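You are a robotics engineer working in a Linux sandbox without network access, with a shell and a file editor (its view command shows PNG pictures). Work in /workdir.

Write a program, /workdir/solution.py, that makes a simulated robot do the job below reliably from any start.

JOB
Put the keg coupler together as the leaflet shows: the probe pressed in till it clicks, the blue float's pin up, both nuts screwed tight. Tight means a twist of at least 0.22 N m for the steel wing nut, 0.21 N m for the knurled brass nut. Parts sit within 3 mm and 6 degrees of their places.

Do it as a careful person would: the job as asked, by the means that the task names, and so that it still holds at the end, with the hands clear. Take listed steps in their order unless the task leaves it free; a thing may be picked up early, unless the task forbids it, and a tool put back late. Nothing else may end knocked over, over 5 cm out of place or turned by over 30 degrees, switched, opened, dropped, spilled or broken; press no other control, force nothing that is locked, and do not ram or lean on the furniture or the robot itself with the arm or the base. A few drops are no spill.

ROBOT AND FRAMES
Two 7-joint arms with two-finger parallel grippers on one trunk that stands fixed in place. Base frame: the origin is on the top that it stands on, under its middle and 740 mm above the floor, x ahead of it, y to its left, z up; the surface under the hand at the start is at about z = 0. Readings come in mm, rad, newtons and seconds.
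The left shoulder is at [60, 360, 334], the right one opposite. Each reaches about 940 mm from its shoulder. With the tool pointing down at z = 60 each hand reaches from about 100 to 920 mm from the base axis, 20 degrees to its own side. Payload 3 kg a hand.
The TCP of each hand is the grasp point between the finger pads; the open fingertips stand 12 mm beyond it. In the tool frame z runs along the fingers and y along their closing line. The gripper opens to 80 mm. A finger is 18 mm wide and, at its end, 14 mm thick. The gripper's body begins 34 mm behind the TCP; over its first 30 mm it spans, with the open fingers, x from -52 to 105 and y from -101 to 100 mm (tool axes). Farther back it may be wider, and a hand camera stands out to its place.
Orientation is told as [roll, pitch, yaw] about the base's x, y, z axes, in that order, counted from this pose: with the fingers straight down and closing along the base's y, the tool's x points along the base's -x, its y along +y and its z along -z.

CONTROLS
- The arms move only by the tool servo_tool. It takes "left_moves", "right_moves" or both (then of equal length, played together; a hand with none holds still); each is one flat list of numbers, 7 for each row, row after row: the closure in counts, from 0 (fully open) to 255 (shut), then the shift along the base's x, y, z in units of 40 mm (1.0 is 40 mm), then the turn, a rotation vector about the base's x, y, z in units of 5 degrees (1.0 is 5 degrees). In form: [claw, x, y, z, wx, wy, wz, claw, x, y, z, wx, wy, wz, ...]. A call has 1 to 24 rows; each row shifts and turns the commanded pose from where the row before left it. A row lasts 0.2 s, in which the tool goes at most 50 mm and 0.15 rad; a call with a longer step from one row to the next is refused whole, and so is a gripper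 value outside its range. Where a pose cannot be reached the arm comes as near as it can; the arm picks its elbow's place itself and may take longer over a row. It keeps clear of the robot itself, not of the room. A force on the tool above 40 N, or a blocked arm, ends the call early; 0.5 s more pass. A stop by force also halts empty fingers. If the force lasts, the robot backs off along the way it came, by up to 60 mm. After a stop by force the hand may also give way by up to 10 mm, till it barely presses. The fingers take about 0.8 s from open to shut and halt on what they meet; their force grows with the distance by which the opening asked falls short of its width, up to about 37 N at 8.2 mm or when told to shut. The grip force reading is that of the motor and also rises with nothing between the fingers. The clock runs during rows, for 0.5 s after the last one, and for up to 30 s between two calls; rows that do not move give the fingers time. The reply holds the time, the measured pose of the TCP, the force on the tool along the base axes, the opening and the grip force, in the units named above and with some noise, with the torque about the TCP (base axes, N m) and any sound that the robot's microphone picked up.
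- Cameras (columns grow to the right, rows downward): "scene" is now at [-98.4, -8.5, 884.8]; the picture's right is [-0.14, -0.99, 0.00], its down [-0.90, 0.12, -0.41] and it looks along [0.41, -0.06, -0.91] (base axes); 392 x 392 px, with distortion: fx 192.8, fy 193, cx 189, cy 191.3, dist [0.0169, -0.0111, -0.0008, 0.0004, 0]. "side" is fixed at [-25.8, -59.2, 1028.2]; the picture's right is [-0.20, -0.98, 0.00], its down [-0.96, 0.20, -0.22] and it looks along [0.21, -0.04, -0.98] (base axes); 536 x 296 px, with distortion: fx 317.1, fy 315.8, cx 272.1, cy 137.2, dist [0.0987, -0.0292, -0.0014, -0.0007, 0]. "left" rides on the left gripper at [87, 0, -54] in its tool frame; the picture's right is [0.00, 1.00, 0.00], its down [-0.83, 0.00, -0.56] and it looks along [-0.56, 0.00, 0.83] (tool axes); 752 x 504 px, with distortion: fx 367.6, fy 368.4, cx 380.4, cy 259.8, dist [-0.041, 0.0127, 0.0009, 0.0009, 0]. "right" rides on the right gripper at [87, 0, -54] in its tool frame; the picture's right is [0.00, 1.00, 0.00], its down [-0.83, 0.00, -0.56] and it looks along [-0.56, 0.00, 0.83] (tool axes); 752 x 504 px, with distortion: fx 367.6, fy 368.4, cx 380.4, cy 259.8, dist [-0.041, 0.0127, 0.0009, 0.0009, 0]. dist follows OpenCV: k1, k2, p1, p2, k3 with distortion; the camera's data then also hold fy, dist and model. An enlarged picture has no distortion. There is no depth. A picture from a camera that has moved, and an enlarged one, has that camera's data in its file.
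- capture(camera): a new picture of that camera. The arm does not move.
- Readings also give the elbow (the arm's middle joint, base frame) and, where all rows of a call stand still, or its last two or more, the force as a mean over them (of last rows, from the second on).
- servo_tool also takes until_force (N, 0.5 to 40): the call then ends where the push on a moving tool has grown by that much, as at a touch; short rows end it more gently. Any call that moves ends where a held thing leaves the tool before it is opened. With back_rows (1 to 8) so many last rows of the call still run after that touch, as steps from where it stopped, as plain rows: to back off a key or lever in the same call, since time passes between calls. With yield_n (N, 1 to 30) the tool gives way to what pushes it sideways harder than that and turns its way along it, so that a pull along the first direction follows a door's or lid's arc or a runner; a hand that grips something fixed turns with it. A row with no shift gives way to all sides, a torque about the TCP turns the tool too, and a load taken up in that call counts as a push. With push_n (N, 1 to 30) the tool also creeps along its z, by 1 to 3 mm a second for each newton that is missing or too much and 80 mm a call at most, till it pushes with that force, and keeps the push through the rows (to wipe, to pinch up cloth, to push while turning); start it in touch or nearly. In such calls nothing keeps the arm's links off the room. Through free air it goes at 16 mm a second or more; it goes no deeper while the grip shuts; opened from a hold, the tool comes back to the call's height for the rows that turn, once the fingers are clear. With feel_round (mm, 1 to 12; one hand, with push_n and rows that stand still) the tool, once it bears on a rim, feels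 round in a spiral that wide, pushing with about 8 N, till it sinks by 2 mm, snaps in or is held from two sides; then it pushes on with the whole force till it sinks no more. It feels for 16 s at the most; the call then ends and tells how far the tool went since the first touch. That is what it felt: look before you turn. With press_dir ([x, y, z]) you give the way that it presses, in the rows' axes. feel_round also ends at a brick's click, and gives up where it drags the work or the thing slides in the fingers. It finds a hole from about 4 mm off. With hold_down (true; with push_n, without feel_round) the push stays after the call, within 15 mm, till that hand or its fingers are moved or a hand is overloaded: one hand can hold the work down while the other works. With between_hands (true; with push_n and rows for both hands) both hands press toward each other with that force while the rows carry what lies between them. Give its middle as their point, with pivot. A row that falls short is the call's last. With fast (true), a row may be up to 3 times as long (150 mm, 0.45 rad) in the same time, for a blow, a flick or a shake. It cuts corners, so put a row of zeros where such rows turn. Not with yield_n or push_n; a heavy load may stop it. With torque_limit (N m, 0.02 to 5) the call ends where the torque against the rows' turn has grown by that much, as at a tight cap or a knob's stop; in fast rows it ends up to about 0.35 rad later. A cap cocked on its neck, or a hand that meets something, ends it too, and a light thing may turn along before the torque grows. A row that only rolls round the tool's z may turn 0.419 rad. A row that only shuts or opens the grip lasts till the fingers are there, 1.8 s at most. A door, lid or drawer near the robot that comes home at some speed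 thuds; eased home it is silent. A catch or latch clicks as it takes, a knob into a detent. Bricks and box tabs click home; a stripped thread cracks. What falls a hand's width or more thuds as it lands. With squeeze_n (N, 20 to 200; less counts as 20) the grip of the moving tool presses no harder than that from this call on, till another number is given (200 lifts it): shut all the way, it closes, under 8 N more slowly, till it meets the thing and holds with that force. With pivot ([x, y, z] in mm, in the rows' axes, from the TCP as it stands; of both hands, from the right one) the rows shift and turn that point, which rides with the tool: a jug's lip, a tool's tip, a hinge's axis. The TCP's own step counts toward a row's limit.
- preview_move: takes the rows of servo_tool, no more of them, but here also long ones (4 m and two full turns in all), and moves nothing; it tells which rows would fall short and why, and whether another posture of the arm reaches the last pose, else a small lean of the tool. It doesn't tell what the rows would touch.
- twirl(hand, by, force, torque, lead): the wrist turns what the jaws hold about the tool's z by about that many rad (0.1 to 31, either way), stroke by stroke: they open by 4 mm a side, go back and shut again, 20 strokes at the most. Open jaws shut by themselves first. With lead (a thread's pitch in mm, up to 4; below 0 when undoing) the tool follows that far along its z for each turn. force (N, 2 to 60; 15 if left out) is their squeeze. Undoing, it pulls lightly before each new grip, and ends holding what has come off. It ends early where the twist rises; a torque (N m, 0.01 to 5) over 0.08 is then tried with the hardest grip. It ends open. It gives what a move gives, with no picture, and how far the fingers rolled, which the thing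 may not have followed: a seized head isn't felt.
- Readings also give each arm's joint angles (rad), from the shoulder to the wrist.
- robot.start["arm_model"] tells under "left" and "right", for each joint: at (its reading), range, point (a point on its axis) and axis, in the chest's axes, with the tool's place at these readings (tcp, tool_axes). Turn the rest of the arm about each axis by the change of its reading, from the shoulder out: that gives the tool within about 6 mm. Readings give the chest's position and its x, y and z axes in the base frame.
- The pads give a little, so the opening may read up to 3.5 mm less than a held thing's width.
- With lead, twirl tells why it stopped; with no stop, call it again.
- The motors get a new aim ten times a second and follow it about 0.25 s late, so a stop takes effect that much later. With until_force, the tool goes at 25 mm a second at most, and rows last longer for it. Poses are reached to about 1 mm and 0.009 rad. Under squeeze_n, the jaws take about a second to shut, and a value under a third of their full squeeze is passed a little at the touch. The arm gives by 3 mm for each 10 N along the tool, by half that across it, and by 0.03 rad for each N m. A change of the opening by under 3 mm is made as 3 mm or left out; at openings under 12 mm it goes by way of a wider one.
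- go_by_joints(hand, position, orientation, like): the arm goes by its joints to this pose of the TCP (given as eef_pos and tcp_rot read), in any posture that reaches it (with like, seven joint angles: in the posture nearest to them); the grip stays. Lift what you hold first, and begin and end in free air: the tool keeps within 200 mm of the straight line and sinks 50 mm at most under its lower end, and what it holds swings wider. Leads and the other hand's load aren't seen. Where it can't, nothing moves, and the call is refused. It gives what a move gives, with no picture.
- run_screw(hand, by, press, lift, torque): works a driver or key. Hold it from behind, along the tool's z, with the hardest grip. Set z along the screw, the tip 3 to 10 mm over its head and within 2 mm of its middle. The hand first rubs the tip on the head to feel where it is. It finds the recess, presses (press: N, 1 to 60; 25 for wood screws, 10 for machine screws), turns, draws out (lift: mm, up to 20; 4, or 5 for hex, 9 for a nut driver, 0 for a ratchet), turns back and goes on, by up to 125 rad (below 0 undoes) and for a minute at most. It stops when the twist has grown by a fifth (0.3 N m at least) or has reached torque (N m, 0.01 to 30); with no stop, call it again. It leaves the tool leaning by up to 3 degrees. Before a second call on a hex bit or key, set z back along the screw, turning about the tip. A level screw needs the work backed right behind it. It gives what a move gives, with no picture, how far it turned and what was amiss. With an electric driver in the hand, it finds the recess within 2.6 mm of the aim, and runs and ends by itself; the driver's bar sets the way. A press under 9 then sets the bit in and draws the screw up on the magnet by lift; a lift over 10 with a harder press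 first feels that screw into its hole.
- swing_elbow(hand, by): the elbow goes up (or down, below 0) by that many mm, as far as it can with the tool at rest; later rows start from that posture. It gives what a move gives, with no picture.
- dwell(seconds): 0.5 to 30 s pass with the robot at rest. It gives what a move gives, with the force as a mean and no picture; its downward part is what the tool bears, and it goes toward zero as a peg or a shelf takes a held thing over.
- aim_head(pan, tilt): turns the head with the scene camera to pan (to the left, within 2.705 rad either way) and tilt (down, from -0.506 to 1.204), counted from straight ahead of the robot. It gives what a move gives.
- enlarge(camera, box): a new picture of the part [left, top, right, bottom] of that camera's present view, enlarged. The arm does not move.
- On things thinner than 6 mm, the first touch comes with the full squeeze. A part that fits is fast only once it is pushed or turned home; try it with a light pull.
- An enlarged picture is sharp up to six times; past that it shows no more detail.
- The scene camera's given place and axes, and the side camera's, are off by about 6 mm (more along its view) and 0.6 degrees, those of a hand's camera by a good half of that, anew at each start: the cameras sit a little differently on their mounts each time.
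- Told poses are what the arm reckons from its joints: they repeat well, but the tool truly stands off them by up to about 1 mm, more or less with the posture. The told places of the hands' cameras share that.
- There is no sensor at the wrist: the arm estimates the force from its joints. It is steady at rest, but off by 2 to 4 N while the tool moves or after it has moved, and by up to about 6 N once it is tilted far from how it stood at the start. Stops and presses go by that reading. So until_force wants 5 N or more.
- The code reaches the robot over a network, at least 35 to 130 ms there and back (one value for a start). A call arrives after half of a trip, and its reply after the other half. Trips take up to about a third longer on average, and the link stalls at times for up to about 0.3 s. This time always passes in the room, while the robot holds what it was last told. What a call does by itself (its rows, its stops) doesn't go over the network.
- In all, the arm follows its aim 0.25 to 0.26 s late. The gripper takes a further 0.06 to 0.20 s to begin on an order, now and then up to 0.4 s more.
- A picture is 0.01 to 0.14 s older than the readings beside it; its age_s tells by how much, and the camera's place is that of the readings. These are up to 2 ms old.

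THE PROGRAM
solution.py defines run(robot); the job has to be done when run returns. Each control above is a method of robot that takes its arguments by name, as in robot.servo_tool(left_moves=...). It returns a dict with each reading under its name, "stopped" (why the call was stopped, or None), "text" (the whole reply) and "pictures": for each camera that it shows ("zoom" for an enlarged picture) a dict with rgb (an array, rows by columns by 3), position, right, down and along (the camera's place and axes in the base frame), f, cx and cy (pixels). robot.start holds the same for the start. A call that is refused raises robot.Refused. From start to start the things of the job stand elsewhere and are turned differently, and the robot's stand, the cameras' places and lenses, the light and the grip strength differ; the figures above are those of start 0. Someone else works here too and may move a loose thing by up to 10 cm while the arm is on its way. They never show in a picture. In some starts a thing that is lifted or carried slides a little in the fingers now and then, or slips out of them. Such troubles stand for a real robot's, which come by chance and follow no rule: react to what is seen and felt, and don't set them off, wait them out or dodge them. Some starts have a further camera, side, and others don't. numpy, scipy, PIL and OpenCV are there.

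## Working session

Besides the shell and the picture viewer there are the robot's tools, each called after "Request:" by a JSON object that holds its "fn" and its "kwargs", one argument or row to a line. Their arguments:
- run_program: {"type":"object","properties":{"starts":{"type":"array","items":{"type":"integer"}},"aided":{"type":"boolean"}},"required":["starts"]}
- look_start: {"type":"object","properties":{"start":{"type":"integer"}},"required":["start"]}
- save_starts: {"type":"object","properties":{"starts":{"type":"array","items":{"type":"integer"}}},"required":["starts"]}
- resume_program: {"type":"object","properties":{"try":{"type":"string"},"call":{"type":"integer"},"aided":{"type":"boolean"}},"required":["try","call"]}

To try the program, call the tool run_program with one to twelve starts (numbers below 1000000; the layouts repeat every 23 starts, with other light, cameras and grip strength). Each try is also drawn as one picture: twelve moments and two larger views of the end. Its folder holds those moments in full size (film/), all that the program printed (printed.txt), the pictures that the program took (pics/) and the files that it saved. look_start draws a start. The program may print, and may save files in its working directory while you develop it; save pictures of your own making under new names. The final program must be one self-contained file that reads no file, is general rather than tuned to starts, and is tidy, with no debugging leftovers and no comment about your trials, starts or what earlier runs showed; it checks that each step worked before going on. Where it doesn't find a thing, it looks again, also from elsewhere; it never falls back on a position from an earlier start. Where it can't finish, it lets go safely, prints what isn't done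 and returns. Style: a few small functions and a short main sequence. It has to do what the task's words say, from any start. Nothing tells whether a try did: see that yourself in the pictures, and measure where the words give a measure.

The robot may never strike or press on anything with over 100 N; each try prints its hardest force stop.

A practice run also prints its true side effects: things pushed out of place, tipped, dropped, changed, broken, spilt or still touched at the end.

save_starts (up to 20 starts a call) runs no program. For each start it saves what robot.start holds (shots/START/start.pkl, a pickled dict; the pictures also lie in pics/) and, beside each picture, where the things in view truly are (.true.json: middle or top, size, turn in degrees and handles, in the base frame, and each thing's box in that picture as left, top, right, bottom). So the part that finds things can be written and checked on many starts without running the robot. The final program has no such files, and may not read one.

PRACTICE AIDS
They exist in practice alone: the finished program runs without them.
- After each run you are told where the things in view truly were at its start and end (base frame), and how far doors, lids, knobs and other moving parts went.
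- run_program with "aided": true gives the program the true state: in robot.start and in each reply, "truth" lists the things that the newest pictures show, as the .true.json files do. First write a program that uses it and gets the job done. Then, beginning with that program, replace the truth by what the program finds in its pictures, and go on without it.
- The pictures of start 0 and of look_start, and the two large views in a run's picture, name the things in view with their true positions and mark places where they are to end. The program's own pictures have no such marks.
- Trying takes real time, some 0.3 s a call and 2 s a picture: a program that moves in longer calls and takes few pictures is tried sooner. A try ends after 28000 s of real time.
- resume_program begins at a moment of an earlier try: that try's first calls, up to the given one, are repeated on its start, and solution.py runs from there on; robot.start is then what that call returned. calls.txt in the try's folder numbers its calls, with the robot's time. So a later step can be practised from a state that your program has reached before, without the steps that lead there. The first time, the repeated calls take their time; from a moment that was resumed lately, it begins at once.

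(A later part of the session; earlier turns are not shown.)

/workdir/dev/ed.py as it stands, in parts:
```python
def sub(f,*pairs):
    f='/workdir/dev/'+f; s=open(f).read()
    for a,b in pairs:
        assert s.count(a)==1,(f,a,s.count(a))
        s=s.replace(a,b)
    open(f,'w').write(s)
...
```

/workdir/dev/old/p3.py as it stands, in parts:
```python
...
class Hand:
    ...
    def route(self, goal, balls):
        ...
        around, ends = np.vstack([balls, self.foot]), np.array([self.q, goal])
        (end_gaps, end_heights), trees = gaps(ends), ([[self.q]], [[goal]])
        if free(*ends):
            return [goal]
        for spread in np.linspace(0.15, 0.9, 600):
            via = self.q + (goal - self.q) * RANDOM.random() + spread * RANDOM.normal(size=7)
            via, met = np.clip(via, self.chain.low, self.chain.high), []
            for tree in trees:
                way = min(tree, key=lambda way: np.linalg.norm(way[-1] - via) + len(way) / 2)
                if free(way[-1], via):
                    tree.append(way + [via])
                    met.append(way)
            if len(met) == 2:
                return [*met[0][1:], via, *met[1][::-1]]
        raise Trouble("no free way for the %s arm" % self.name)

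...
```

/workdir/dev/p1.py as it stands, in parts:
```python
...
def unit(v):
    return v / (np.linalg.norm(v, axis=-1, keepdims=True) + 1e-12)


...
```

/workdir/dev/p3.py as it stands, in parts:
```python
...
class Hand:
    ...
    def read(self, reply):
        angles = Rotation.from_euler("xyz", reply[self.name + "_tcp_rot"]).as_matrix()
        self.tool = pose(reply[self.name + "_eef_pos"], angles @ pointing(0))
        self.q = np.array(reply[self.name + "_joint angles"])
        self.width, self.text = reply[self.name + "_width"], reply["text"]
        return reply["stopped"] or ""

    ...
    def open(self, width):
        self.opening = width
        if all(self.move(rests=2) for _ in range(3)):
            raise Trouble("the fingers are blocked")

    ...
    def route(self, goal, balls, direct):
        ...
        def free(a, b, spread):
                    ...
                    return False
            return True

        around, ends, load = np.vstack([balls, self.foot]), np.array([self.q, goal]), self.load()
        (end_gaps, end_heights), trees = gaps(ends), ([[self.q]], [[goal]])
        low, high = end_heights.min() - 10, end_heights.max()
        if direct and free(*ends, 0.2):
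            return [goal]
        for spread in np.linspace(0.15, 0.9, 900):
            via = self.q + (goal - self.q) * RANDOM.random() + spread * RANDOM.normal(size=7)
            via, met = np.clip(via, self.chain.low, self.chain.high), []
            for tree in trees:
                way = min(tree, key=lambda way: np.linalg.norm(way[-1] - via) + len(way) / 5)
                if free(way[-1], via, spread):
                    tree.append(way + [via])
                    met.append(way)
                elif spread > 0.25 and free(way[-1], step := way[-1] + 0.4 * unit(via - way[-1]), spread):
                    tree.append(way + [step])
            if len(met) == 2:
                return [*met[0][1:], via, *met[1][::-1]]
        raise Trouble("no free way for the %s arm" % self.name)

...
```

```bash
cd /workdir/dev; cat p1.py p2.py p2b.py
```

```text
"""Assembles the keg coupler as its leaflet shows.

The hand cameras are calibrated on the fingers, every part is found by
fitting its outline to pictures, and every move is checked against a model of the surroundings.
Lengths are in mm. A pose is a 4 x 4 matrix; a part's own z runs from its foot to its top.
"""
from collections import namedtuple
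from itertools import cycle, product

import cv2
import numpy as np
from scipy.spatial.distance import cdist
from scipy.spatial.transform import Rotation

UP = np.array([0.0, 0.0, 1.0])
RANDOM = np.random.default_rng(0)


class Trouble(Exception):
    """A step did not go as planned."""


# ---------------------------------------------------------------- geometry

def unit(v):
    return v / (np.linalg.norm(v, axis=-1, keepdims=True) + 1e-12)


def pose(position=(0, 0, 0), rotation=np.eye(3)):
    T = np.eye(4)
    T[:3, :3], T[:3, 3] = rotation, position
    return T


def turn(axis, degrees):
    return Rotation.from_rotvec(np.radians(degrees) * unit(np.asarray(axis, float))).as_matrix()


def apply(T, points):
    return np.asarray(points, float) @ T[:3, :3].T + T[:3, 3]


def shifted(T, shift):
    return pose(T[:3, 3] + shift, T[:3, :3])


def pointing(yaw, pitch=0.0):
    """Tool orientation: fingers down, pitched about their closing line, turned about the vertical."""
    return turn(UP, yaw) @ turn([0, 1, 0], pitch) @ np.diag([-1.0, 1.0, -1.0])


def spokes(angles):
    return np.c_[np.cos(angles), np.sin(angles), 0 * angles]


def dotted(a, b, step):
    count = int(np.linalg.norm(b - a) / step) + 1
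    return a + (b - a) * (np.arange(count)[:, None] + 0.5) / count


def corners(low_high):
    return lattice(*np.transpose(low_high))


def column(a, b, radius, step=15):
    """Balls (x, y, z, radius) along a line."""
    count = int(np.linalg.norm(np.subtract(b, a)) / step) + 2
    return np.c_[np.linspace(a, b, count), np.full(count, radius)]


def lattice(*axes):
    return np.stack(np.meshgrid(*axes), -1).reshape(-1, 3)


def turned(T, degrees, point, axis=UP):
    """The pose after a turn about an axis through a point."""
    return pose(point, turn(axis, degrees)) @ shifted(T, -point)


def spun(T, like, step=0.01):
    """The pose T, turned in steps about its own z till it is most like another."""
    spin = T[:3, :3].T @ like[:3, :3]
    degrees = np.degrees(np.arctan2(spin[1, 0] - spin[0, 1], spin[0, 0] + spin[1, 1]))
    return T @ pose(rotation=turn(UP, step * round(degrees / step)))


def heading(T, axis=0):
    """The direction of one of a pose's axes as seen from above, in degrees."""
    return np.degrees(np.arctan2(T[1, axis], T[0, axis]))


def tilt_of(T):
    return np.degrees(np.arccos(np.clip(T[2, 2], -1, 1)))


# ---------------------------------------------------------------- seeing

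# Logs of red over green and of green over blue, their spread, the most green, and how much a white glint counts.
Colour = namedtuple("Colour", "red green spread brightest glare", defaults=(9, 0))


def edge_map(image):
    """Each pixel's edge as a vector at twice the edge's angle, and its strength."""
    gx, gy = (cv2.Scharr(image, -1, dx, 1 - dx) / 32 for dx in (1, 0))
    xx, yy, xy = (cv2.transform(a * b, np.full((1, 3), 1 / 3)) for a, b in ((gx, gx), (gy, gy), (gx, gy)))
    strength = np.sqrt(xx + yy) + 1e-6
    return np.dstack([(xx - yy) / strength, 2 * xy / strength]), strength


def likeness(logs, colour):
    """How near log colours come to a colour."""
    red, green, blue = np.moveaxis(logs, -1, 0)
    hue = np.exp(((red - green - colour.red) ** 2 + (green - blue - colour.green) ** 2) / (-2 * colour.spread ** 2))
    return np.maximum(hue / (1 + np.exp(6 * (green - colour.brightest))), np.float32(colour.glare) * (green > 5.42))


class View:
    """A picture with its camera and its edges; what lies behind the covers (boxes' corners) is left out."""

    def __init__(self, picture, camera, covers=()):
        K = np.array([[picture["f"], 0, picture["cx"]], [0, picture.get("fy", picture["f"]), picture["cy"]], [0, 0, 1]])
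        rgb = cv2.undistort(picture["rgb"], K, np.array(picture.get("dist", [0] * 5), float))
        self.eye, self.matrix = camera[:3, 3], K @ np.linalg.inv(camera)[:3]
        self.logs = cv2.GaussianBlur(np.log(rgb.astype(np.float32) + 20), (0, 0), 0.7)
        self.edges, strength = edge_map(self.logs)
        self.focal, self.faint = picture["f"], 1.5 * np.median(strength) + 0.004
        self.open = np.pad(np.ones(np.subtract(strength.shape, 10), np.float32), 5)
        for cover in covers:
            cv2.fillConvexPoly(self.open, cv2.convexHull(np.int32(self.project(cover))), 0)
        self.lines = self.edges * (self.open / (strength + self.faint))[..., None]

    def project(self, points):
        scaled = points @ self.matrix[:, :3].T + self.matrix[:, 3]
        return scaled[..., :2] / np.maximum(scaled[..., 2:], 1)

    def sample(self, image, points):
        return cv2.remap(image, self.project(points).astype(np.float32), None, cv2.INTER_LINEAR)

    def shows(self, points):
        return self.sample(self.open, points[None])[0] > 0.5

    def nearest_edges(self, points, tangents, reach):
        """For points on lines: the direction across, how far along it an edge lies, and how clear that is."""
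        normals, pixels = unit(np.cross(tangents, points - self.eye)), self.project(points)
        tx, ty = unit(self.project(points + tangents / 10) - pixels).T
        size = 0.1 / (np.abs(((self.project(points + normals / 10) - pixels) * np.c_[-ty, tx]).sum(1)) + 1e-6)
        spread = max(reach / np.median(size), 1.0)
        steps = np.arange(-int(2 * spread) - 2, int(2 * spread) + 3)
        edges = self.sample(self.edges, points[:, None] + np.outer(size, steps)[..., None] * normals[:, None])
        profile = (edges * np.c_[ty * ty - tx * tx, -2 * tx * ty][:, None]).sum(2)
        before, here, after = profile[:, :-2], profile[:, 1:-1], profile[:, 2:]
        clear = (here > np.maximum(np.maximum(before, after), 0)) * here ** 2 / (here ** 2 + self.faint ** 2)
        place = steps[1:-1] + np.clip((after - before) / (4 * here - 2 * before - 2 * after + 1e-9), -1, 1)
        clear *= np.exp(-(place / spread) ** 2 / 2)
        best = np.arange(len(points)), (clear * np.abs(here) ** 0.2).argmax(1)
        return normals, place[best] * size, clear[best]


class Shape:
    """A turned body, given by its profile of (radius, height) points, with further rings and lines on it."""

    def __init__(self, profile=((0, 0), (0, 1)), rings=(), lines=(), balls=(), colour=None, core=None, step=0.8):
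        profile, self.colour, self.round = np.array(profile, float), colour, not len(lines)
        self.profile, (self.radius, self.length) = profile, profile.max(0)
        self.centre = (profile[:, 1].min() + self.length) / 2 * UP
        skin = [spokes(np.linspace(0, 2 * np.pi, 3 + int(r / step), endpoint=False)) * r + z * UP
                for a, b in zip(profile, profile[1:]) for r, z in [a, *dotted(a, b, 6 * step)[1:]]]
        self.balls = np.vstack([np.pad(np.vstack(skin), [(0, 0), (0, 1)]), *balls])
        self.size = (np.linalg.norm(self.balls[:, :3] - self.centre, axis=1) + self.balls[:, 3]).max()
        inside = np.zeros((int(self.length * 10) + 20, int(self.radius * 10) + 10), np.uint8)
        cv2.fillPoly(inside, [np.int32(np.round(profile * 10) + [0, 10])], 1)
        self.inside = cv2.erode(inside, np.ones((5, 5))) > 0
        sides = np.diff(profile, axis=0)
        bends = (unit(sides) * np.roll(unit(sides), 1, axis=0)).sum(1) < 0.9
        edges = []
        for radius, height in [*profile[:-1][bends & (profile[:-1, 0] > 0)], *rings]:
            out = spokes(np.linspace(0, 2 * np.pi, 8 + int(5 * radius / step), endpoint=False))
            edges.append(np.stack([out * radius + height * UP, np.cross(UP, out)], 1))
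        for line in lines:
            for a, b in zip(np.array(line[:-1], float), np.array(line[1:], float)):
                edges.append([[point, unit(b - a)] for point in dotted(a, b, step)])
        self.edges = np.concatenate(edges)
        self.flanks = np.array([[*point, side[0] / side[1]] for corner, side in zip(profile, sides)
                                if side[1] > 0.5 and corner[0] > 0
                                for point in dotted(corner, corner + side, step)]).reshape(-1, 3)
        if core is None and colour:
            z, r = RANDOM.permutation(np.argwhere(self.inside))[:40].T / 10
            core = spokes(np.arange(40) * 2.4) * 0.7 * r[:, None] + np.outer(z - 1, UP)
        self.core, self.crown = core, self

    def middle(self, T):
        return apply(T, self.centre)

    def solid(self, T):
        return np.c_[apply(T, self.balls[:, :3]), self.balls[:, 3]]

    def outline(self, T, eye):
        """The points and directions of the edges that an eye sees of this shape at pose T."""
        eye, (r, z, slope), edges = (eye - T[:3, 3]) @ T[:3, :3], self.flanks.T, [self.edges]
        cosine = (r + slope * (eye[2] - z)) / (np.hypot(*eye[:2]) + 1e-6)
        for side in (-1, 1):
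            out = spokes(np.arctan2(eye[1], eye[0]) + side * np.arccos(np.clip(cosine, -1, 1)))
            limb = np.stack([out * r[:, None] + np.outer(z, UP), unit(out * slope[:, None] + UP)], 1)
            edges.append(limb[np.abs(cosine) < 1])
        points, tangents = np.concatenate(edges).transpose(1, 0, 2)
        ways = np.arange(0.7, self.length + 2 * self.radius, 0.7 + self.length / 50)
        rays = points[:, None] + unit(eye - points)[:, None] * ways[:, None]
        rows = np.clip(rays[..., 2] * 10 + 10.5, 0, len(self.inside) - 1).astype(int)
        columns = np.minimum(np.hypot(rays[..., 0], rays[..., 1]) * 10 + 0.5, self.inside.shape[1] - 1).astype(int)
        seen = ~self.inside[rows, columns].any(1)
        return apply(T, points[seen]), tangents[seen] @ T[:3, :3].T

    def painted(self, T, views):
        """How much of the shape at pose T shows its colour."""
        if self.colour is None:
            return 1.0
        core = apply(T, self.core)
        marks = [likeness(view.sample(view.logs, core[None])[0], self.colour)[view.shows(core)] for view in views]
        return np.concatenate([[0], *marks]).mean()


def fit(shape, T, views, freedom, reach=1.5):
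    """Moves the pose till the outline lies on the views' edges; also tells which share of it then does.

    Each row of freedom is a shift and a turn about the shape's middle by which the pose may be off.
    """
    freedom, moved, share = np.array(freedom, float), np.zeros(len(freedom)), 0.0
    for reach in np.geomspace(reach, 0.1, 9):
        middle, found = shape.middle(T), [np.zeros((0, 8))]
        for view in views:
            points, tangents = shape.outline(T, view.eye)
            shown = view.shows(points)
            if shown.any():
                normals, offsets, clear = view.nearest_edges(points[shown], tangents[shown], reach)
                found.append(np.c_[normals, np.cross(points[shown] - middle, normals), offsets, clear])
        found = np.vstack(found)
        if len(found) < 12:
            return T, 0.0
        J, offsets, clear, step = found[:, :6] @ freedom.T, found[:, 6], found[:, 7], 0 * moved
        noise = np.median(np.abs(offsets[clear >= np.median(clear)])) + 0.03
        for scale in (3, 1.5, 1):
            weights = clear / ((scale * noise) ** 2 + (offsets - J @ step) ** 2) / 10
            step = np.linalg.solve((J.T * weights) @ J + np.eye(len(step)), (J.T * weights) @ offsets - moved)
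        moved, (shift, spin), share = moved + step, (step @ freedom).reshape(2, 3), clear.sum() / (len(clear) + 10)
        T = pose(middle + shift, Rotation.from_rotvec(spin).as_matrix()) @ shifted(T, -middle)
    return T, share


def best_fit(shape, starts, views, freedom, reach=1.5):
    """Of the fits from these poses the one that shows best in outline and colour, and its score."""
    fits = [fit(shape, T, views, freedom, reach) for T in starts]
    return max(((T, share * shape.painted(T, views) ** 0.5) for T, share in fits), key=lambda found: found[1])


def search(shape, starts, shifts, views, step):
    """These poses, each at the shift (they are step mm apart) where its outline meets most edges; the best first."""
    scores = np.zeros((len(starts), len(shifts)))
    for view in views:
        blur = 0.5 * step * view.focal / np.linalg.norm(shape.middle(starts[0]) - view.eye)
        lines = cv2.GaussianBlur(view.lines, (0, 0), blur)
        for score, T in zip(scores, starts):
            points, tangents = (a[np.linspace(0, len(a) - 1, 120).astype(int)] for a in shape.outline(T, view.eye))
            tx, ty = unit(view.project(points + tangents / 10) - view.project(points)).T
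            found = view.sample(lines, points + shifts[:, None]).reshape(len(shifts), -1)
            score += found @ np.c_[ty * ty - tx * tx, -2 * tx * ty].ravel()
    return [shifted(starts[k], shifts[scores[k].argmax()]) for k in np.argsort(-scores.max(1))]


def locate(shape, T, views, span):
    """A resting part's pose within span mm of a guess, however it is turned, and a score of how well it shows."""
    upright, across = abs(T[2, 2]) > 0.95, np.linspace(-span, span, 21)
    rolled = [T @ pose(rotation=turn(UP, roll)) for roll in ([0] if upright or shape.round else range(-26, 27, 13))]
    starts = [turned(R, yaw, shape.middle(T)) for R in rolled for yaw in range(0, 360, 360 if upright and shape.round else 6)]
    starts = search(shape, starts, lattice(across, across, [0]), views, span / 10)[:6]
    freedom = np.diag([3, 3, 1 if views[1:] else 0.01, 0, 0, 0.1] if upright else [3, 3, 3, 0.05, 0.05, 0.1])
    return best_fit(shape, [T, *starts], views, freedom, 1 + span / 15)


class Overview:
    """Several views laid over each other as seen from above, level by level."""

    def __init__(self, views, low=(-130, -470), high=(620, 510), step=1.5):
        self.views, self.low, self.step, self.levels = views, low, step, {}
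        self.grid = np.dstack(np.meshgrid(*(np.arange(a, b, step) for a, b in zip(low, high)), [0.0]))

    def outside(self, T, x, y):
        return (np.abs(apply(np.linalg.inv(T), self.grid))[..., :2] > [x, y]).any(-1)

    def away(self, point, distance):
        return np.linalg.norm(self.grid[..., :2] - point[:2], axis=-1) > distance

    def level(self, z, colour):
        """The views' mean edges at height z, or how like and how unlike a colour they are."""
        if (z, colour) not in self.levels:
            total, count = 0, 0.4
            for view in self.views:
                warp = view.matrix @ [[self.step, 0, self.low[0]], [0, self.step, self.low[1]], [0, 0, z], [0, 0, 1]]
                logs, shown = (cv2.warpPerspective(image, warp, self.grid.shape[1::-1], flags=cv2.WARP_INVERSE_MAP + 1)
                               for image in (view.logs, view.open))
                if colour:
                    marks = np.abs(likeness(logs, colour) - np.float32([0, 1])[:, None, None])
                else:
                    edges, strength = edge_map(logs)
                    marks = cv2.GaussianBlur(edges / (strength + 0.04)[..., None], (0, 0), 0.7).transpose(2, 0, 1)
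                total, count = total + marks * shown, count + shown
            self.levels[z, colour] = np.ascontiguousarray(total / count)
        return self.levels[z, colour]

    def match(self, points, weights, colour=None):
        """The weighted mean of the levels at these points, for each shift of them across the table."""
        total = np.zeros(self.grid.shape[:2], np.float32)
        for (x, y, z), weight in zip(np.round(points / [self.step, self.step, 2]).astype(int), weights.tolist()):
            (rows, to_rows), (columns, to_columns) = (
                [slice(max(d, 0), max(size + min(d, 0), 0)) for d in (shift, -shift)]
                for shift, size in zip((y, x), total.shape))
            for marks, factor in zip(self.level(2 * z, colour), weight):
                total[to_rows, to_columns] += marks[rows, columns] * factor
        return total / len(points)

    def guesses(self, shape, rests, count, free=True):
        """The poses at which the shape, in one of its ways to rest, best matches in outline and colour."""
        scores = []
        for T in rests:
            points, tangents = shape.outline(T, 5000 * UP)
            flat = np.flatnonzero(np.abs(tangents[:, 2]) < 0.95)
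            chosen = flat[np.linspace(0, len(flat) - 1, 60).astype(int)]
            tx, ty = unit(tangents[chosen, :2]).T
            scores.append(free * (self.match(points[chosen], np.c_[ty * ty - tx * tx, -2 * tx * ty]).clip(0) + 0.06))
            if shape.colour:
                ways, middle = spokes(np.arange(25) * np.pi / 12), shape.middle(T)
                rim = points[(points @ ways.T).argmax(0)] * [1, 1, 0] + 7 * ways + middle[2] * UP
                rim = np.vstack([dotted(a, b, 2) for a, b in zip(rim, rim[1:])])
                samples = np.vstack([apply(T, shape.core[:12]), rim[np.arange(12) * len(rim) // 12]])
                scores[-1] *= (self.match(samples, np.repeat([[2, 0], [0, 1.4]], 12, 0), shape.colour) - 0.6).clip(0) ** 2
        scores, found, apart = np.array(scores), [], int(max(10, shape.length / 4, shape.radius) / self.step)
        for _ in range(count):
            k, y, x = np.unravel_index(scores.argmax(), scores.shape)
            found.append(shifted(rests[k], self.grid[y, x]))
            alike = [abs(T[2, 2] - rests[k][2, 2]) < 0.2 for T in rests]
            scores[alike, max(y - apart, 0):y + apart + 1, max(x - apart, 0):x + apart + 1] = -1
        return found


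# ---------------------------------------------------------------- the things

GREY, BLACK, BLUE = Colour(0.06, 0.05, 0.14), Colour(0.04, 0.03, 0.16, brightest=4.6), Colour(-0.2, -0.33, 0.19)
RED, BRASS = Colour(0.9, 0.08, 0.25), Colour(0.25, 0.65, 0.2, glare=0.6)


class Part(Shape):
    """A part to be fitted. It rests at one of its tilts, or upright in a holder with its foot at the socket height.

    Holds are the places on its axis where it can be gripped, as (height, width, cost); depth tells how far past the
    TCP such a place comes to lie. Once the part is fitted only its crown shows, from the sunk height up.
    """

    def __init__(self, name, profile, holds, depth, tilts, socket=None, sunk=0, soft=False, **looks):
        super().__init__(profile, **looks)
        self.name, self.holds, self.depth, self.tilts, self.socket, self.soft = name, holds, depth, tilts, socket, soft
        if sunk:
            self.crown = Shape(np.maximum(profile, [0, sunk]), colour=self.colour)

    def bottom(self, T):
        return (self.solid(T) @ [0, 0, 1, -1]).min()

    def resting(self, tilt):
        """Poses on the table at this tilt, with the middle over the origin."""
        T = pose(rotation=turn([0, 1, 0], tilt))
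        T = shifted(T, -self.middle(T) * [1, 1, 0] - self.bottom(T) * UP)
        count = 1 if self.round and tilt % 180 == 0 else 12 + int(self.length / 2.5)
        return [turned(T, yaw, 0 * UP) for yaw in np.arange(count) * 360 / count]


def box(x, y, z, middle=(0, 0)):
    return [(middle[0] + x * a, middle[1] + y * b, z) for a, b in ((1, 1), (-1, 1), (-1, -1), (1, -1), (1, 1))]


def circle(radius, centre):
    return spokes(np.linspace(0, 2 * np.pi, 25)) * radius + centre


def slab(low, high, radius):
    """Balls that fill a level rectangle."""
    inner = [np.linspace(a + radius, b - radius, int((b - a) / 7)) for a, b in zip(low[:2], high)]
    return np.pad(lattice(*inner, low[2:]), [(0, 0), (0, 1)], constant_values=radius)


def finger_covers(width):
    pad = corners([[-9, width / 2, -6.5], [9, width / 2 + 14.5, 11]])
    shank = np.vstack([corners([[-10, 8, -8], [10, 15, -6]]), corners([[-11, 22, -34], [11, 32, -34]])]) + [0, width / 2, 0]
    return [part * [1, side, 1] for part in (pad, shank) for side in (1, -1)]


FINGER_EDGES = np.array([
    [[7, 0.5, 10.3], [7, 7.8, 10.52]], [[8.85, 9.49, 4], [8.85, 9.47, -6]], [[9.05, 14.22, 4], [8.95, 14.37, -6]],
    [[9.27, 17.15, -9.23], [10.4, 24.41, -21.76]], [[7.7, 8.04, -6.65], [-7.8, 8.04, -6.65]],
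    [[-9.11, 8.85, -7.95], [-9.6, 12.62, -14.55]], [[-9, 0.42, -5.93], [-9, 7.21, -6.12]],
    [[-8.67, 0.02, -1.5], [-8.7, 0.08, -6]]])
PROBE = Part("steel probe",
             [(0, 8), (4, 8), (4, 0), (8.5, 0), (10, 1.5), (10, 56), (14, 56), (14, 62), (11, 62), (11.1, 83.4), (10.1, 84),
              (9.6, 82.8), (9.6, 81.7), (7, 81.7), (6.3, 80.8), (6.3, 60), (0, 60)],
             holds=[(73, 22, 0), (81, 22, 2), (59, 28, 3), (45, 20, 7), (33, 20, 8), (21, 20, 9), (9, 20, 10)],
             depth=3, tilts=(86, 0), sunk=56, rings=[(10.1, z) for z in (13, 15, 39, 41)], colour=GREY, step=1.2)
FLOAT = Part("blue float", [(0, 0), (4, 0), (5.7, 2.7), (5.7, 19), (3.2, 23.1), (3.2, 26), (0, 26)],
             holds=[(16, 11.4, 0), (8, 11.4, 9)], depth=5, tilts=(0, 90), colour=BLUE)
FLOAT.crown = Shape([(0, 29), (6.3, 29), (6.3, 31), (0, 31)], colour=BLUE)    # the probe's mouth, blue once the float is in
SEAL = Part("black seal", [(5.3, 0), (9, 0), (9, 5), (5.3, 5), (4.5, 4.2), (4.5, 0.8), (5.3, 0)],
            holds=[(2.5, 18, 0)], depth=11.6, tilts=(0,), socket=25, soft=True, colour=BLACK,
            core=spokes(np.arange(24) * 2.4) * 7 + 4.5 * UP)
STEEL_TAIL = Part("steel hose tail",
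                  [(3, 0), (4, 0), (4, 3.9), (9.8, 3.9), (9.8, 6.9), (4.4, 6.9), (4.4, 23), (5, 23), (4.1, 30), (5, 30),
                   (4.1, 37), (5, 37), (4.1, 44), (3, 44), (3, 0)],
                  holds=[(30, 10, 0), (38, 10, 2), (5, 19.6, 9)], depth=3, tilts=(98, 180), socket=21, sunk=3.9, colour=GREY)
WING_NUT = Part("steel wing nut",
                [(11.5, 0), (14, 0), (15, 0.8), (15, 16.5), (14, 17.5), (5.6, 17.5), (5.6, 14.8), (11.5, 14.8), (11.5, 0)],
                holds=[(11, 30, 0)], depth=7, tilts=(0, 180, 90),
                lines=[[(2.2 * b, y * a, z) for y, z in ((15.5, 16.5), (23.5, 20.5), (27, 20.5), (28.4, 18), (26.6, 6.3),
                                                         (22.3, 4.6), (15.5, 3))] for a in (1, -1) for b in (1, -1)],
                balls=[column([0, 17 * a, z], [0, 26 * a, z], 2.5, 4) for z in (7, 12, 18) for a in (1, -1)], colour=GREY)
VALVE = Part("red valve",
             [(0, 0), (2.5, 0), (5.8, 7), (5.8, 15), (9.5, 15), (9.5, 20), (5.2, 20), (4.5, 19.4), (4.5, 13), (0, 13)],
             holds=[(17.5, 19, 0), (9, 11.6, 9)], depth=9, tilts=(0, 180, 65), sunk=15, soft=True, colour=RED,
             core=spokes(np.arange(24) * 2.4) * np.tile([[7.3], [7.3], [3]], (8, 1)) + np.outer([17.5, 17.5, 9] * 8, UP))
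BRASS_TAIL = Part("brass hose tail",
                  [(2.6, 0), (4, 0), (4, 4), (9.8, 4), (9.8, 7), (4, 7), (4, 16.5), (4.6, 16.5), (3.7, 23.5), (4.6, 23.5),
                   (3.7, 30.5), (4.6, 30.5), (3.7, 37.5), (2.6, 37.5), (2.6, 0)],
                  holds=[(25, 9.2, 0), (32, 9.2, 2), (5, 19.6, 9)], depth=3, tilts=(100, 180), socket=21, sunk=4, colour=BRASS)
BRASS_NUT = Part("knurled brass nut",
                 [(11.5, 0), (14.5, 0), (15.5, 0.8), (15.5, 18.5), (14.5, 19.5), (5.2, 19.5), (5.2, 16.8), (11.5, 16.8), (11.5, 0)],
                 holds=[(12, 31, 0)], depth=7, tilts=(0, 180, 90), colour=BRASS)
PARTS = [PROBE, FLOAT, SEAL, STEEL_TAIL, WING_NUT, VALVE, BRASS_TAIL, BRASS_NUT]
BORE = Shape([(10.5, 74), (19, 74), (19, 94.3), (17.5, 96), (11.5, 96), (10.5, 94.6), (10.5, 74)], colour=GREY)
PORT = Shape([(6.3, 66), (12.6, 66), (12.6, 72), (10.8, 72), (10.8, 88.5), (10.2, 90), (7.4, 90), (6.3, 89), (6.3, 66)], colour=GREY)
Seat = namedtuple("Seat", "socket base height home", defaults=(None,))    # heights of the foot: put in, and made fast
SEATS = {PROBE: Seat(BORE, BORE, 41.5, 40), FLOAT: Seat(BORE, PROBE, 90), SEAL: Seat(BORE, PROBE, 122),
         STEEL_TAIL: Seat(BORE, SEAL, 123), WING_NUT: Seat(BORE, STEEL_TAIL, 121, 115.5), VALVE: Seat(PORT, PORT, 75),
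         BRASS_TAIL: Seat(PORT, VALVE, 91), BRASS_NUT: Seat(PORT, BRASS_TAIL, 87.5, 82)}
COUPLER = Shape([(0, 8), (33, 8), (33, 30), (19, 40), (19, 94.8), (17.8, 96), (11.6, 96), (10.5, 95), (10.5, 60), (0, 60)],
                lines=[box(58, 80, 8, (0, -4)), circle(10.2, (0, -60, 90)), circle(6.8, (0, -60, 90))],
                balls=[slab([-58, -84, 5], [58, 76, 5], 3), column([0, 45, 81], [0, 108, 74], 11.5, 6),
                       column([0, -20, 52], [0, -60, 52], 10, 6), column([0, -60, 52], [0, -60, 79], 12.5, 4),
                       column([-20, 0, 62], [-48, 0, 62], 11, 6),
                       *[column([x, 25, 78], end, 6, 5) for x in (-23, 23) for end in ([x, -13, 82], [0, 42, 81])]],
                colour=GREY, core=np.array(box(45, 65, 8)[:4] * 3), step=2)
HOLDERS = [Shape(lines=[box(75, 25, 14)], balls=[slab([-75, -25, 12], [75, 25, 12], 2), slab([-75, -25, 5], [75, 25, 5], 2)],
                 colour=GREY, core=np.vstack([box(x, 16, 14)[:4] for x in (60, 35, 10)]), step=2) for _ in range(2)]
POST = Shape([(0, 0), (21, 0), (21, 300), (0, 300)], lines=[box(34, 35, 0)],
             balls=[column([0, 0, 0], [0, 0, 900], 25)], colour=GREY, step=4)
LEAFLET = Shape(lines=[[(56, -210, 265), (-93, -210, 1), (-93, 210, 1), (56, 210, 265)]],
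                balls=[column([-83, y, 0], [66, y, 260], 14) for y in range(-200, 201, 20)],
                colour=GREY, core=lattice([-82], np.linspace(-190, 190, 12), [20]), step=5)
```

```bash
cd /workdir/dev; cat x_log.py; cat /tmp/s.py; cat state.py; cat e_route.py; cat res; cat x_res.py; cat ed.py
```

```text
import pickle,time,os,sys
np.set_printoptions(precision=2,suppress=True,linewidth=200)
GO=[]; REAL={}; LOG=[]; NOTES=[]; STATE={'calls':0,'t':0,'job':None,'truth':None}
NAMES={v:k for k,v in list(globals().items()) if isinstance(v,Shape)}; NAMES.update({HOLDERS[0]:'H0',HOLDERS[1]:'H1'})
SH={v:k for k,v in NAMES.items()}
for _p in PARTS:
    if _p.crown is not _p: NAMES[_p.crown]=NAMES[_p]+'.crown'
def note(*a):
    f=lambda v: NAMES.get(v,'?') if isinstance(v,Shape) else v.name[0].upper() if isinstance(v,Hand) else (f'{v[:3,3].round(1)}{v[:3,2].round(2)}' if isinstance(v,np.ndarray) and v.shape==(4,4) else (round(float(v),2) if isinstance(v,(float,np.floating)) else v))
    open('notes.txt','a').write('[%d c%d] %s\n'%(len(LOG),STATE['calls'],' '.join(str(f(v)) for v in a)))
    NOTES.append((len(LOG),[NAMES.get(v) if isinstance(v,Shape) else v.name if isinstance(v,Hand) else str(v) if isinstance(v,Exception) else v for v in a]))
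class Spy:
    def __init__(s,robot): s.robot=robot; s.start=robot.start; s.Refused=robot.Refused
    def __getattr__(s,n):
        def call(**k):
            who=[]; f=sys._getframe(1)
            while f and len(who)<7:
                if f.f_code.co_name not in ('w','servo','picture','<listcomp>'): who.append(f.f_code.co_name)
                f=f.f_back
            who='<'.join(who[:3])
            t0=time.time()
            try: r=getattr(s.robot,n)(**k)
            except s.Refused as e:
                note('REFUSED',n,who,e,k.get('hand'),np.array(k.get('position',0)),np.array(k.get('like',0)),'from',*[h.q for h in STATE['job'].hands]); raise
            if n=='go_by_joints':
                d=np.abs(np.array(r[k['hand']+'_joint angles'])-k['like']).max(); q0=STATE['job'].hands[k['hand']=='right'].q
                GO.append((q0,k['like'],r[k['hand']+'_joint angles'],r['time_s']-STATE['t']))
                if d>0.15: note('POSTURE off',d,who)
            STATE['calls']+=1; REAL[n]=REAL.get(n,np.zeros(2))+[1,time.time()-t0]
            if r.get('truth') and n in('capture','enlarge'): STATE['truth']=r['truth']
            if 'time_s' in r and n not in ('capture','enlarge'):
                h=k.get('hand') or ('left' if 'left_moves' in k else 'right'); STATE['t']=r['time_s']
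                ex=[l for l in r['text'].split('\n') if not l.startswith(('left_','right_','left joints','right joints','time_s','chest','head','stops so far'))]
                open('moves.txt','a').write('c%d %.0f r%.1f %s %s %s w%s g%s F%s Mz%s %s\n'%(STATE['calls'],r['time_s'],time.time()-t0,who,h[0],r[h+'_eef_pos'],r[h+'_width'],r[h+'_grip_force'],r[h+'_wrist_force'],r[h+'_moment'][2],' | '.join(ex)[:200]))
                ex=[l for l in ex if ('asked' not in l or 'torque' in l) and l.strip()]
                if ex: note('EVENT',who,' | '.join(ex)[:220])
            return r
        return call
_picture=Hand.picture
def picture(self,box=None):
    c=_picture(self,box)
    LOG.append(dict(c,rgb=cv2.imencode('.jpg',c['rgb'],[cv2.IMWRITE_JPEG_QUALITY,97,cv2.IMWRITE_JPEG_SAMPLING_FACTOR,cv2.IMWRITE_JPEG_SAMPLING_FACTOR_444])[1],cam=self.name,box=box,tool=self.tool.copy(),width=self.width,mount=self.mount.copy(),truth=STATE['truth']))
    return c
Hand.picture=picture
_look=Hand.look
def look(self,*a,**k):
    v=_look(self,*a,**k); v.entry=LOG[-1]; return v
Hand.look=look
KEY=dict(zip(PARTS,['probe','float','seal','steel hose','wing','valve','brass hose','brass nut']))
def truth(shape,T):
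    p=SH.get(NAMES[shape].split('.')[0])
    for t in (STATE['truth'] or []) if p in KEY else []:
        if KEY[p] in t['name'] and 'centre' in t: return 'err%s tilt%d'%((p.middle(T)-t['centre']).round(1),t['tilt'])
    return ''
def logged(fn,tag):
    def w(shape,T0,views,*a):
        T,share=fn(shape,T0,views,*a); f=sys._getframe(1); who=f.f_code.co_name
        if who in('<genexpr>','<listcomp>'): who=f.f_back.f_code.co_name
        if who in ('locate','settle','calibrate') or shape not in NAMES: return T,share
        if who=='find_part' and len(views)>1 or who=='sits' and tag=='loc': return T,share
        if isinstance(T0,list): T0=T0[0]
        for v in views:
            if hasattr(v,'entry'): v.entry.setdefault('fits',[]).append((NAMES[shape],T,share,who))
        if who=='check_grip': STATE['shares'].append(round(share,2))
        else: note(who,tag,shape,T,'d%s'%(shape.middle(T)-shape.middle(T0)).round(1),'v%d'%len(views),share,'p%.2f'%shape.painted(T,views),truth(shape,T))
        return T,share
    return w
best_fit=logged(best_fit,'fit'); locate=logged(locate,'loc')
def wrap(cls,name):
    def deco(g):
        f=getattr(cls,name)
        def w(self,*a,**k): return g(f,self,*a,**k)
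        w.__name__=name; setattr(cls,name,w)
    return deco
@wrap(Job,'check_grip')
def w(f,b,h):
    G=h.grip; STATE['shares']=[]
    try: f(b,h)
    finally: note('grip',h.part,h,h.grip,'d%s'%(h.part.middle(h.grip)-h.part.middle(G)).round(1),'bias',h.bias,'w',h.width,[float(x) for x in STATE['shares']],truth(h.part,h.tool@h.grip))
@wrap(Bench,'approach')
def w(f,b,plan):
    who=sys._getframe(2).f_code.co_name
    if who!='inspect' or plan[0]>6: note('plan',who,plan[1],plan[0],*([plan[2].tools[-1],'w',plan[2].width,'t',plan[2].turn] if plan[1] else []))
    return f(b,plan)
@wrap(Job,'insert')
def w(f,b,h,tool,entry,depth):
    c=STATE['calls']
    try: f(b,h,tool,entry,depth)
    finally: note('insert',h.part,'entry',entry,'depth',depth,'off',(h.tool-tool)[:2,3].round(1),'foot',(h.tool@h.grip)[2,3],'calls',STATE['calls']-c)
@wrap(Job,'sits')
def w(f,b,p,z):
    r=f(b,p,z)
    if not r: note('NOT SEATED',p)
    return r
@wrap(Job,'recover')
def w(f,b):
    e=sys._getframe(2).f_locals; STATE['job']=b
    note('STEP' if e['_']==0 else 'RETRY',e['step'].__name__,*e['parts'],'t',STATE['t'])
    pickle.dump(state(b),open('c%d.pkl'%STATE['calls'],'wb'))
    return f(b)
_painted=Shape.painted
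def painted(self,T,views):
    r=_painted(self,T,views)
    if self is FLOAT.crown:
        note('float',r)
        for v in views: v.entry.setdefault('fits',[]).append(('FLOAT.crown',T,r,'sits'))
    return r
Shape.painted=painted
_ti=Trouble.__init__
def ti(self,*a): note('TROUBLE',*a); _ti(self,*a)
Trouble.__init__=ti
def state(b):
    return dict(lens={h.name:dict(h.lens,rgb=0) for h in b.hands},places={NAMES[k]:v for k,v in b.places.items()},fitted=[NAMES[k] for k in b.fitted],delivered=[NAMES[k] for k in b.delivered],
        hands=[dict(mount=h.mount,opening=h.opening,part=NAMES.get(h.part),grip=h.grip,bias=h.bias,refuge=h.refuge) for h in b.hands])
def restore(b,path):
    d=pickle.load(open('/workdir/runs/'+path,'rb'))
    b.places={SH[k]:v for k,v in d['places'].items()}; b.fitted={SH[k] for k in d['fitted']}; b.delivered={SH[k] for k in d.get('delivered',[])}
    for h,e in zip(b.hands,d['hands']):
        h.__dict__.update(e); h.part=SH.get(h.part); h.lens=d['lens'][h.name]
_run=run
def run(robot):
    t=time.time()
    try: _run(Spy(robot))
    finally:
        note('END real',time.time()-t,'cpu',time.process_time(),'robot',STATE['t'],{k:v.round().tolist() for k,v in REAL.items()})
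        pickle.dump(dict(state(STATE['job']),log=LOG,notes=NOTES,go=GO,truth=robot.start.get('truth')),open('log.pkl','wb'))
exec(open('/workdir/dev/state.py').read())
b=state('036_start126',626,[None,[0.4,-0.22,1.92,2.93,2.26,0.03,-1.39]]); h=b.hands[1]
balls=np.vstack([b.things(),b.hands[0].body(PARKED)])
for k in range(6):
    t=time.time()
    try: r=h.route(b.plan([h],b.ways_to_put(h,shifted(b.places[PORT],75*UP)))[3],balls,True); print(len(r),time.time()-t,h.chain.forward(np.array(r))[0][:,:3,3].round().tolist())
    except Trouble: print('fail',time.time()-t)
exec(open('/workdir/dev/sim.py').read())
SH={k:v for k,v in list(globals().items()) if isinstance(v,Shape)}; SH.update(H0=HOLDERS[0],H1=HOLDERS[1])
def state(run,call,qs=None):
    b=Bench(FakeRobot(0)); d=pickle.load(open('/workdir/runs/%s/c%d.pkl'%(run,call),'rb'))
    b.places={SH[k]:v for k,v in d['places'].items()}; b.fitted={SH[k] for k in d['fitted']}
    for k,(h,e) in enumerate(zip(b.hands,d['hands'])):
        h.__dict__.update(e); h.part=SH.get(h.part); h.width=h.opening; h.q=np.array(PARKED if not qs or qs[k] is None else qs[k]); h.tool=h.chain.forward(h.q[None])[0][0]
    return b
exec(open('/workdir/dev/sim.py').read())
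for s in map(int,sys.argv[1:]):
    b=Bench(FakeRobot(s)); out=[]; tot=0; t0=time.time(); N=0
    for _,tag,hn,q0,q,balls,w,p,G in pickle.load(open('/tmp/route%d.pkl'%s,'rb')):
        h=b.hands[hn=='right']; h.q,h.width,h.grip=q0,w,G; h.part=None if p is None else PARTS[p]; t=time.time()
        try:
            r=h.route(q,balls,True); pts=np.vstack([np.linspace(a,c,20) for a,c in zip([q0]+r,r)]); X=h.chain.forward(pts)[0][:,:3,3]
            L=np.linalg.norm(np.diff(X,axis=0),axis=1).sum()-np.linalg.norm(X[0]-X[-1]); tot+=L; N+=len(r)>1
            if L>700 or time.time()-t>2: out.append('%s %s n%d L%d %.0fs'%(tag,hn[0],len(r),L,time.time()-t))
        except Trouble: out.append('%s %s FAIL'%(tag,hn[0]))
    print(s,'%.0fs'%(time.time()-t0),'detours',N,'extra',int(tot),'|'.join(out),flush=True)
#!/bin/sh
# res RUN CALL STEP PART
cd /workdir/dev; d=$(cd ../runs; ls -d $1* | head -1); echo "RESUME=['$d/c$2.pkl',('$3','$4')]" > /tmp/res.py; shift 4; ./mk x_log.py /tmp/res.py x_res.py "$@"
@wrap(Job,'__init__')
def w(f,b,robot):
    f(b,robot); restore(b,RESUME[0])
@wrap(Job,'attempt')
def w(f,b,step,*parts):
    if RESUME[1]:
        if (step.__name__,*[NAMES[p] for p in parts])!=RESUME[1]: return True
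        RESUME[1]=None
    return f(b,step,*parts)
def sub(f,*pairs):
    f='/workdir/dev/'+f; s=open(f).read()
    for a,b in pairs:
        assert s.count(a)==1,(f,a,s.count(a))
        s=s.replace(a,b)
    open(f,'w').write(s)
def between(f,a,b,new):
    f='/workdir/dev/'+f; s=open(f).read(); i=s.index(a); j=s.index(b,i) if b else len(s)
    open(f,'w').write(s[:i]+new+s[j:])
```

```bash
cd /workdir/dev; cp p3.py old/p3_036b.py; cat > /tmp/e.py <<'EOF'
exec(open('/workdir/dev/ed.py').read())
sub('p3.py',
("""                way = min(tree, key=lambda way: np.linalg.norm(way[-1] - via) + len(way) / 5)
""","""                way = min(tree, key=lambda way: np.linalg.norm(way[-1] - via) + len(way) / 2)
"""),
("""                elif spread > 0.25 and free(way[-1], step := way[-1] + 0.4 * unit(via - way[-1]), spread):
                    tree.append(way + [step])
""",""),
("""        for spread in np.linspace(0.15, 0.9, 900):
""","""        for spread in np.linspace(0.15, 0.9, 900):
            if spread > 0.3 and self.trail:
                trees[0].append([self.q, *self.trail])
                self.trail = []
"""),
)
EOF
python3 /tmp/e.py; grep -n "c6[0-9][0-9]\]" ../runs/036_start126/notes.txt | grep -v find_part | head -40; grep -n "^c6[12][0-9] " ../runs/036_start126/moves.txt | cut -c1-170
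```

```text
255:[164 c601] plan take R 22.17 [  -1.2 -107.    19.1][ 0.02  0.23 -0.97] w 35.02 t 18.03
256:[164 c604] REFUSED go_by_joints travel<go<approach it found no way there; nothing moved right [ 162.85 -348.6   677.55] [ 1.16 -1.06 -0.16  1.83 -0.19  2.39  0.66] from [ 0.02 -0.9  -0.01  2.1  -0.    1.95 -0.79] [ 0.72 -0.48 -0.13  1.88 -0.05  1.93  0.61]
257:[164 c610] POSTURE off 0.3 travel<go<approach
258:[166 c619] take loc VALVE [  -8.7 -121.4    2.9][0.36 0.84 0.41] d[-1.1  0.3  0.7] v2 0.74 p0.79 err[-0.1 -0.   1. ] tilt66
259:[167 c626] grip VALVE R [19.8  3.3 12.4][-0.98 -0.16 -0.16] d[0.2 2.4 0.3] bias -0.93 w 16.9 [0.26, 0.26] err[ 0.3  0.7 -0.1] tilt66
260:[167 c626] plan put R 7.76 [ 333.4 -119.7  104.7][-0.32  0.93 -0.16] w 26.9 t 0
261:[167 c626] REFUSED go_by_joints travel<go<approach it found no way there; nothing moved right [ -76.51 -150.84   94.06] [ 0.91 -0.36  1.92  2.93  2.26 -0.05 -1.77] from [ 0.02 -0.9  -0.01  2.1  -0.    1.95 -0.79] [ 0.4  -0.22  1.92  2.93  2.26  0.03 -1.39]
262:[167 c626] TROUBLE no free way for the right arm
263:[167 c626] RETRY mount VALVE t 1121.8
264:[167 c628] plan lay R 3.68 [418.  166.8  20.2][-0.13  0.22 -0.97] w 30.9 t 0
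265:[167 c628] TROUBLE no free way for the right arm
266:[167 c628] RETRY mount VALVE t 1150.6
267:[167 c630] plan lay R 4.04 [442.9 166.5  20.2][ 0.04  0.25 -0.97] w 30.9 t 0
268:[167 c630] TROUBLE no free way for the right arm
269:[167 c630] RETRY mount VALVE t 1159.9
270:[167 c632] plan lay R 4.01 [426.9 158.3  20.2][ 0.26  0.   -0.97] w 30.9 t 0
271:[167 c632] TROUBLE no free way for the right arm
272:[167 c632] RETRY mount VALVE t 1173.9
273:[167 c634] plan lay R 4.24 [414.1 164.   20.2][-0.24  0.09 -0.97] w 30.9 t 0
274:[167 c634] TROUBLE no free way for the right arm
275:[167 c634] RETRY mount VALVE t 1186.2
276:[167 c636] plan lay R 4.23 [445.9 136.   20.2][ 0.24 -0.09 -0.97] w 30.9 t 0
277:[167 c636] TROUBLE no free way for the right arm
278:[167 c636] STEP finish t 1198.9
279:[167 c638] plan lay R 4.31 [446.4 163.1  20.2][ 0.2   0.17 -0.97] w 30.9 t 0
280:[167 c638] TROUBLE no free way for the right arm
281:[167 c638] RETRY finish t 1211.1
282:[167 c640] plan lay R 4.62 [440.5 167.1  20.2][-0.04  0.25 -0.97] w 30.9 t 0
283:[167 c640] TROUBLE no free way for the right arm
284:[167 c640] RETRY finish t 1220.9
285:[167 c642] plan lay R 4.84 [444.2 154.3  20.2][ 0.2  -0.17 -0.97] w 30.9 t 0
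286:[167 c642] TROUBLE no free way for the right arm
287:[167 c642] RETRY finish t 1232.4
288:[167 c644] plan lay R 4.91 [413.1 161.7  20.2][-0.26  0.   -0.97] w 30.9 t 0
289:[167 c644] TROUBLE no free way for the right arm
290:[167 c644] RETRY finish t 1243.5
291:[167 c646] plan lay R 5.1 [447.  160.7  20.2][ 0.24  0.09 -0.97] w 30.9 t 0
292:[167 c646] TROUBLE no free way for the right arm
293:[167 c646] RETRY finish t 1255.8
294:[167 c648] plan lay R 4.86 [435.8 165.7  20.2][-0.2   0.17 -0.97] w 30.9 t 0
446:c610 1099 r1.7 travel<go<approach r [-181.2, -123.6, 790.0] w35.3 g0.1 F[3.3, 4.3, -1.5] Mz0.73 
447:c611 1101 r1.5 travel<go<approach r [-393.6, -96.3, 490.5] w35.3 g0.0 F[2.3, 2.0, 0.1] Mz0.54 
448:c612 1103 r1.4 travel<go<approach r [-443.4, -268.6, 213.5] w35.3 g0.0 F[1.4, 0.5, -0.8] Mz0.13 
449:c613 1104 r1.3 travel<go<approach r [-228.4, -96.7, 131.2] w35.3 g0.0 F[-0.4, 0.2, -0.6] Mz0.16 
450:c614 1106 r1.4 travel<go<approach r [-2.6, -120.0, 72.4] w35.3 g0.1 F[-0.3, -1.2, -0.7] Mz0.38 
451:c615 1107 r0.9 move<approach<take r [-2.4, -120.1, 72.3] w35.3 g0.0 F[-0.1, -1.1, -0.8] Mz0.36 
452:c617 1110 r2.3 move<examine<take r [-2.4, -119.6, 72.1] w35.3 g0.2 F[-0.2, -0.2, -1.5] Mz0.25 
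453:c619 1113 r2.4 move<examine<take r [-2.2, -119.8, 72.8] w35.3 g0.1 F[0.1, -0.1, -1.2] Mz0.35 
454:c620 1115 r1.5 move<take<mount r [-2.7, -112.4, 44.0] w35.3 g0.2 F[0.1, -2.1, -0.4] Mz0.13 
455:c621 1117 r1.5 move<take<mount r [-2.9, -109.3, 27.4] w35.3 g0.0 F[-1.5, -0.9, 0.1] Mz0.13 
456:c622 1118 r1.3 move<take<mount r [-2.3, -106.3, 20.4] w35.3 g0.0 F[-0.7, -1.1, 0.6] Mz0.19 
457:c623 1120 r1.3 move<<genexpr><open r [-2.4, -106.5, 19.6] w16.9 g1.4 F[-0.5, -0.2, 0.2] Mz0.14 
458:c624 1121 r1.2 move<take<mount r [-2.4, -106.3, 25.0] w16.9 g1.1 F[1.0, -1.3, -1.3] Mz0.14 
459:c625 1122 r1.6 move<take<mount r [-3.4, -120.4, 77.8] w16.9 g1.7 F[-0.2, 0.1, -1.9] Mz0.19 
460:c627 1150 r17.2 move<recover<attempt l [277.9, 360.2, 603.6] w79.6 g0.1 F[-1.4, 1.5, 0.4] Mz0.01 
461:c628 1151 r1.4 move<recover<attempt r [-3.5, -120.5, 77.9] w16.9 g1.8 F[0.0, 0.0, -2.0] Mz0.19 
462:c629 1159 r7.7 move<recover<attempt l [277.9, 360.2, 603.6] w79.6 g0.1 F[-1.4, 1.6, 0.5] Mz0.02 
```

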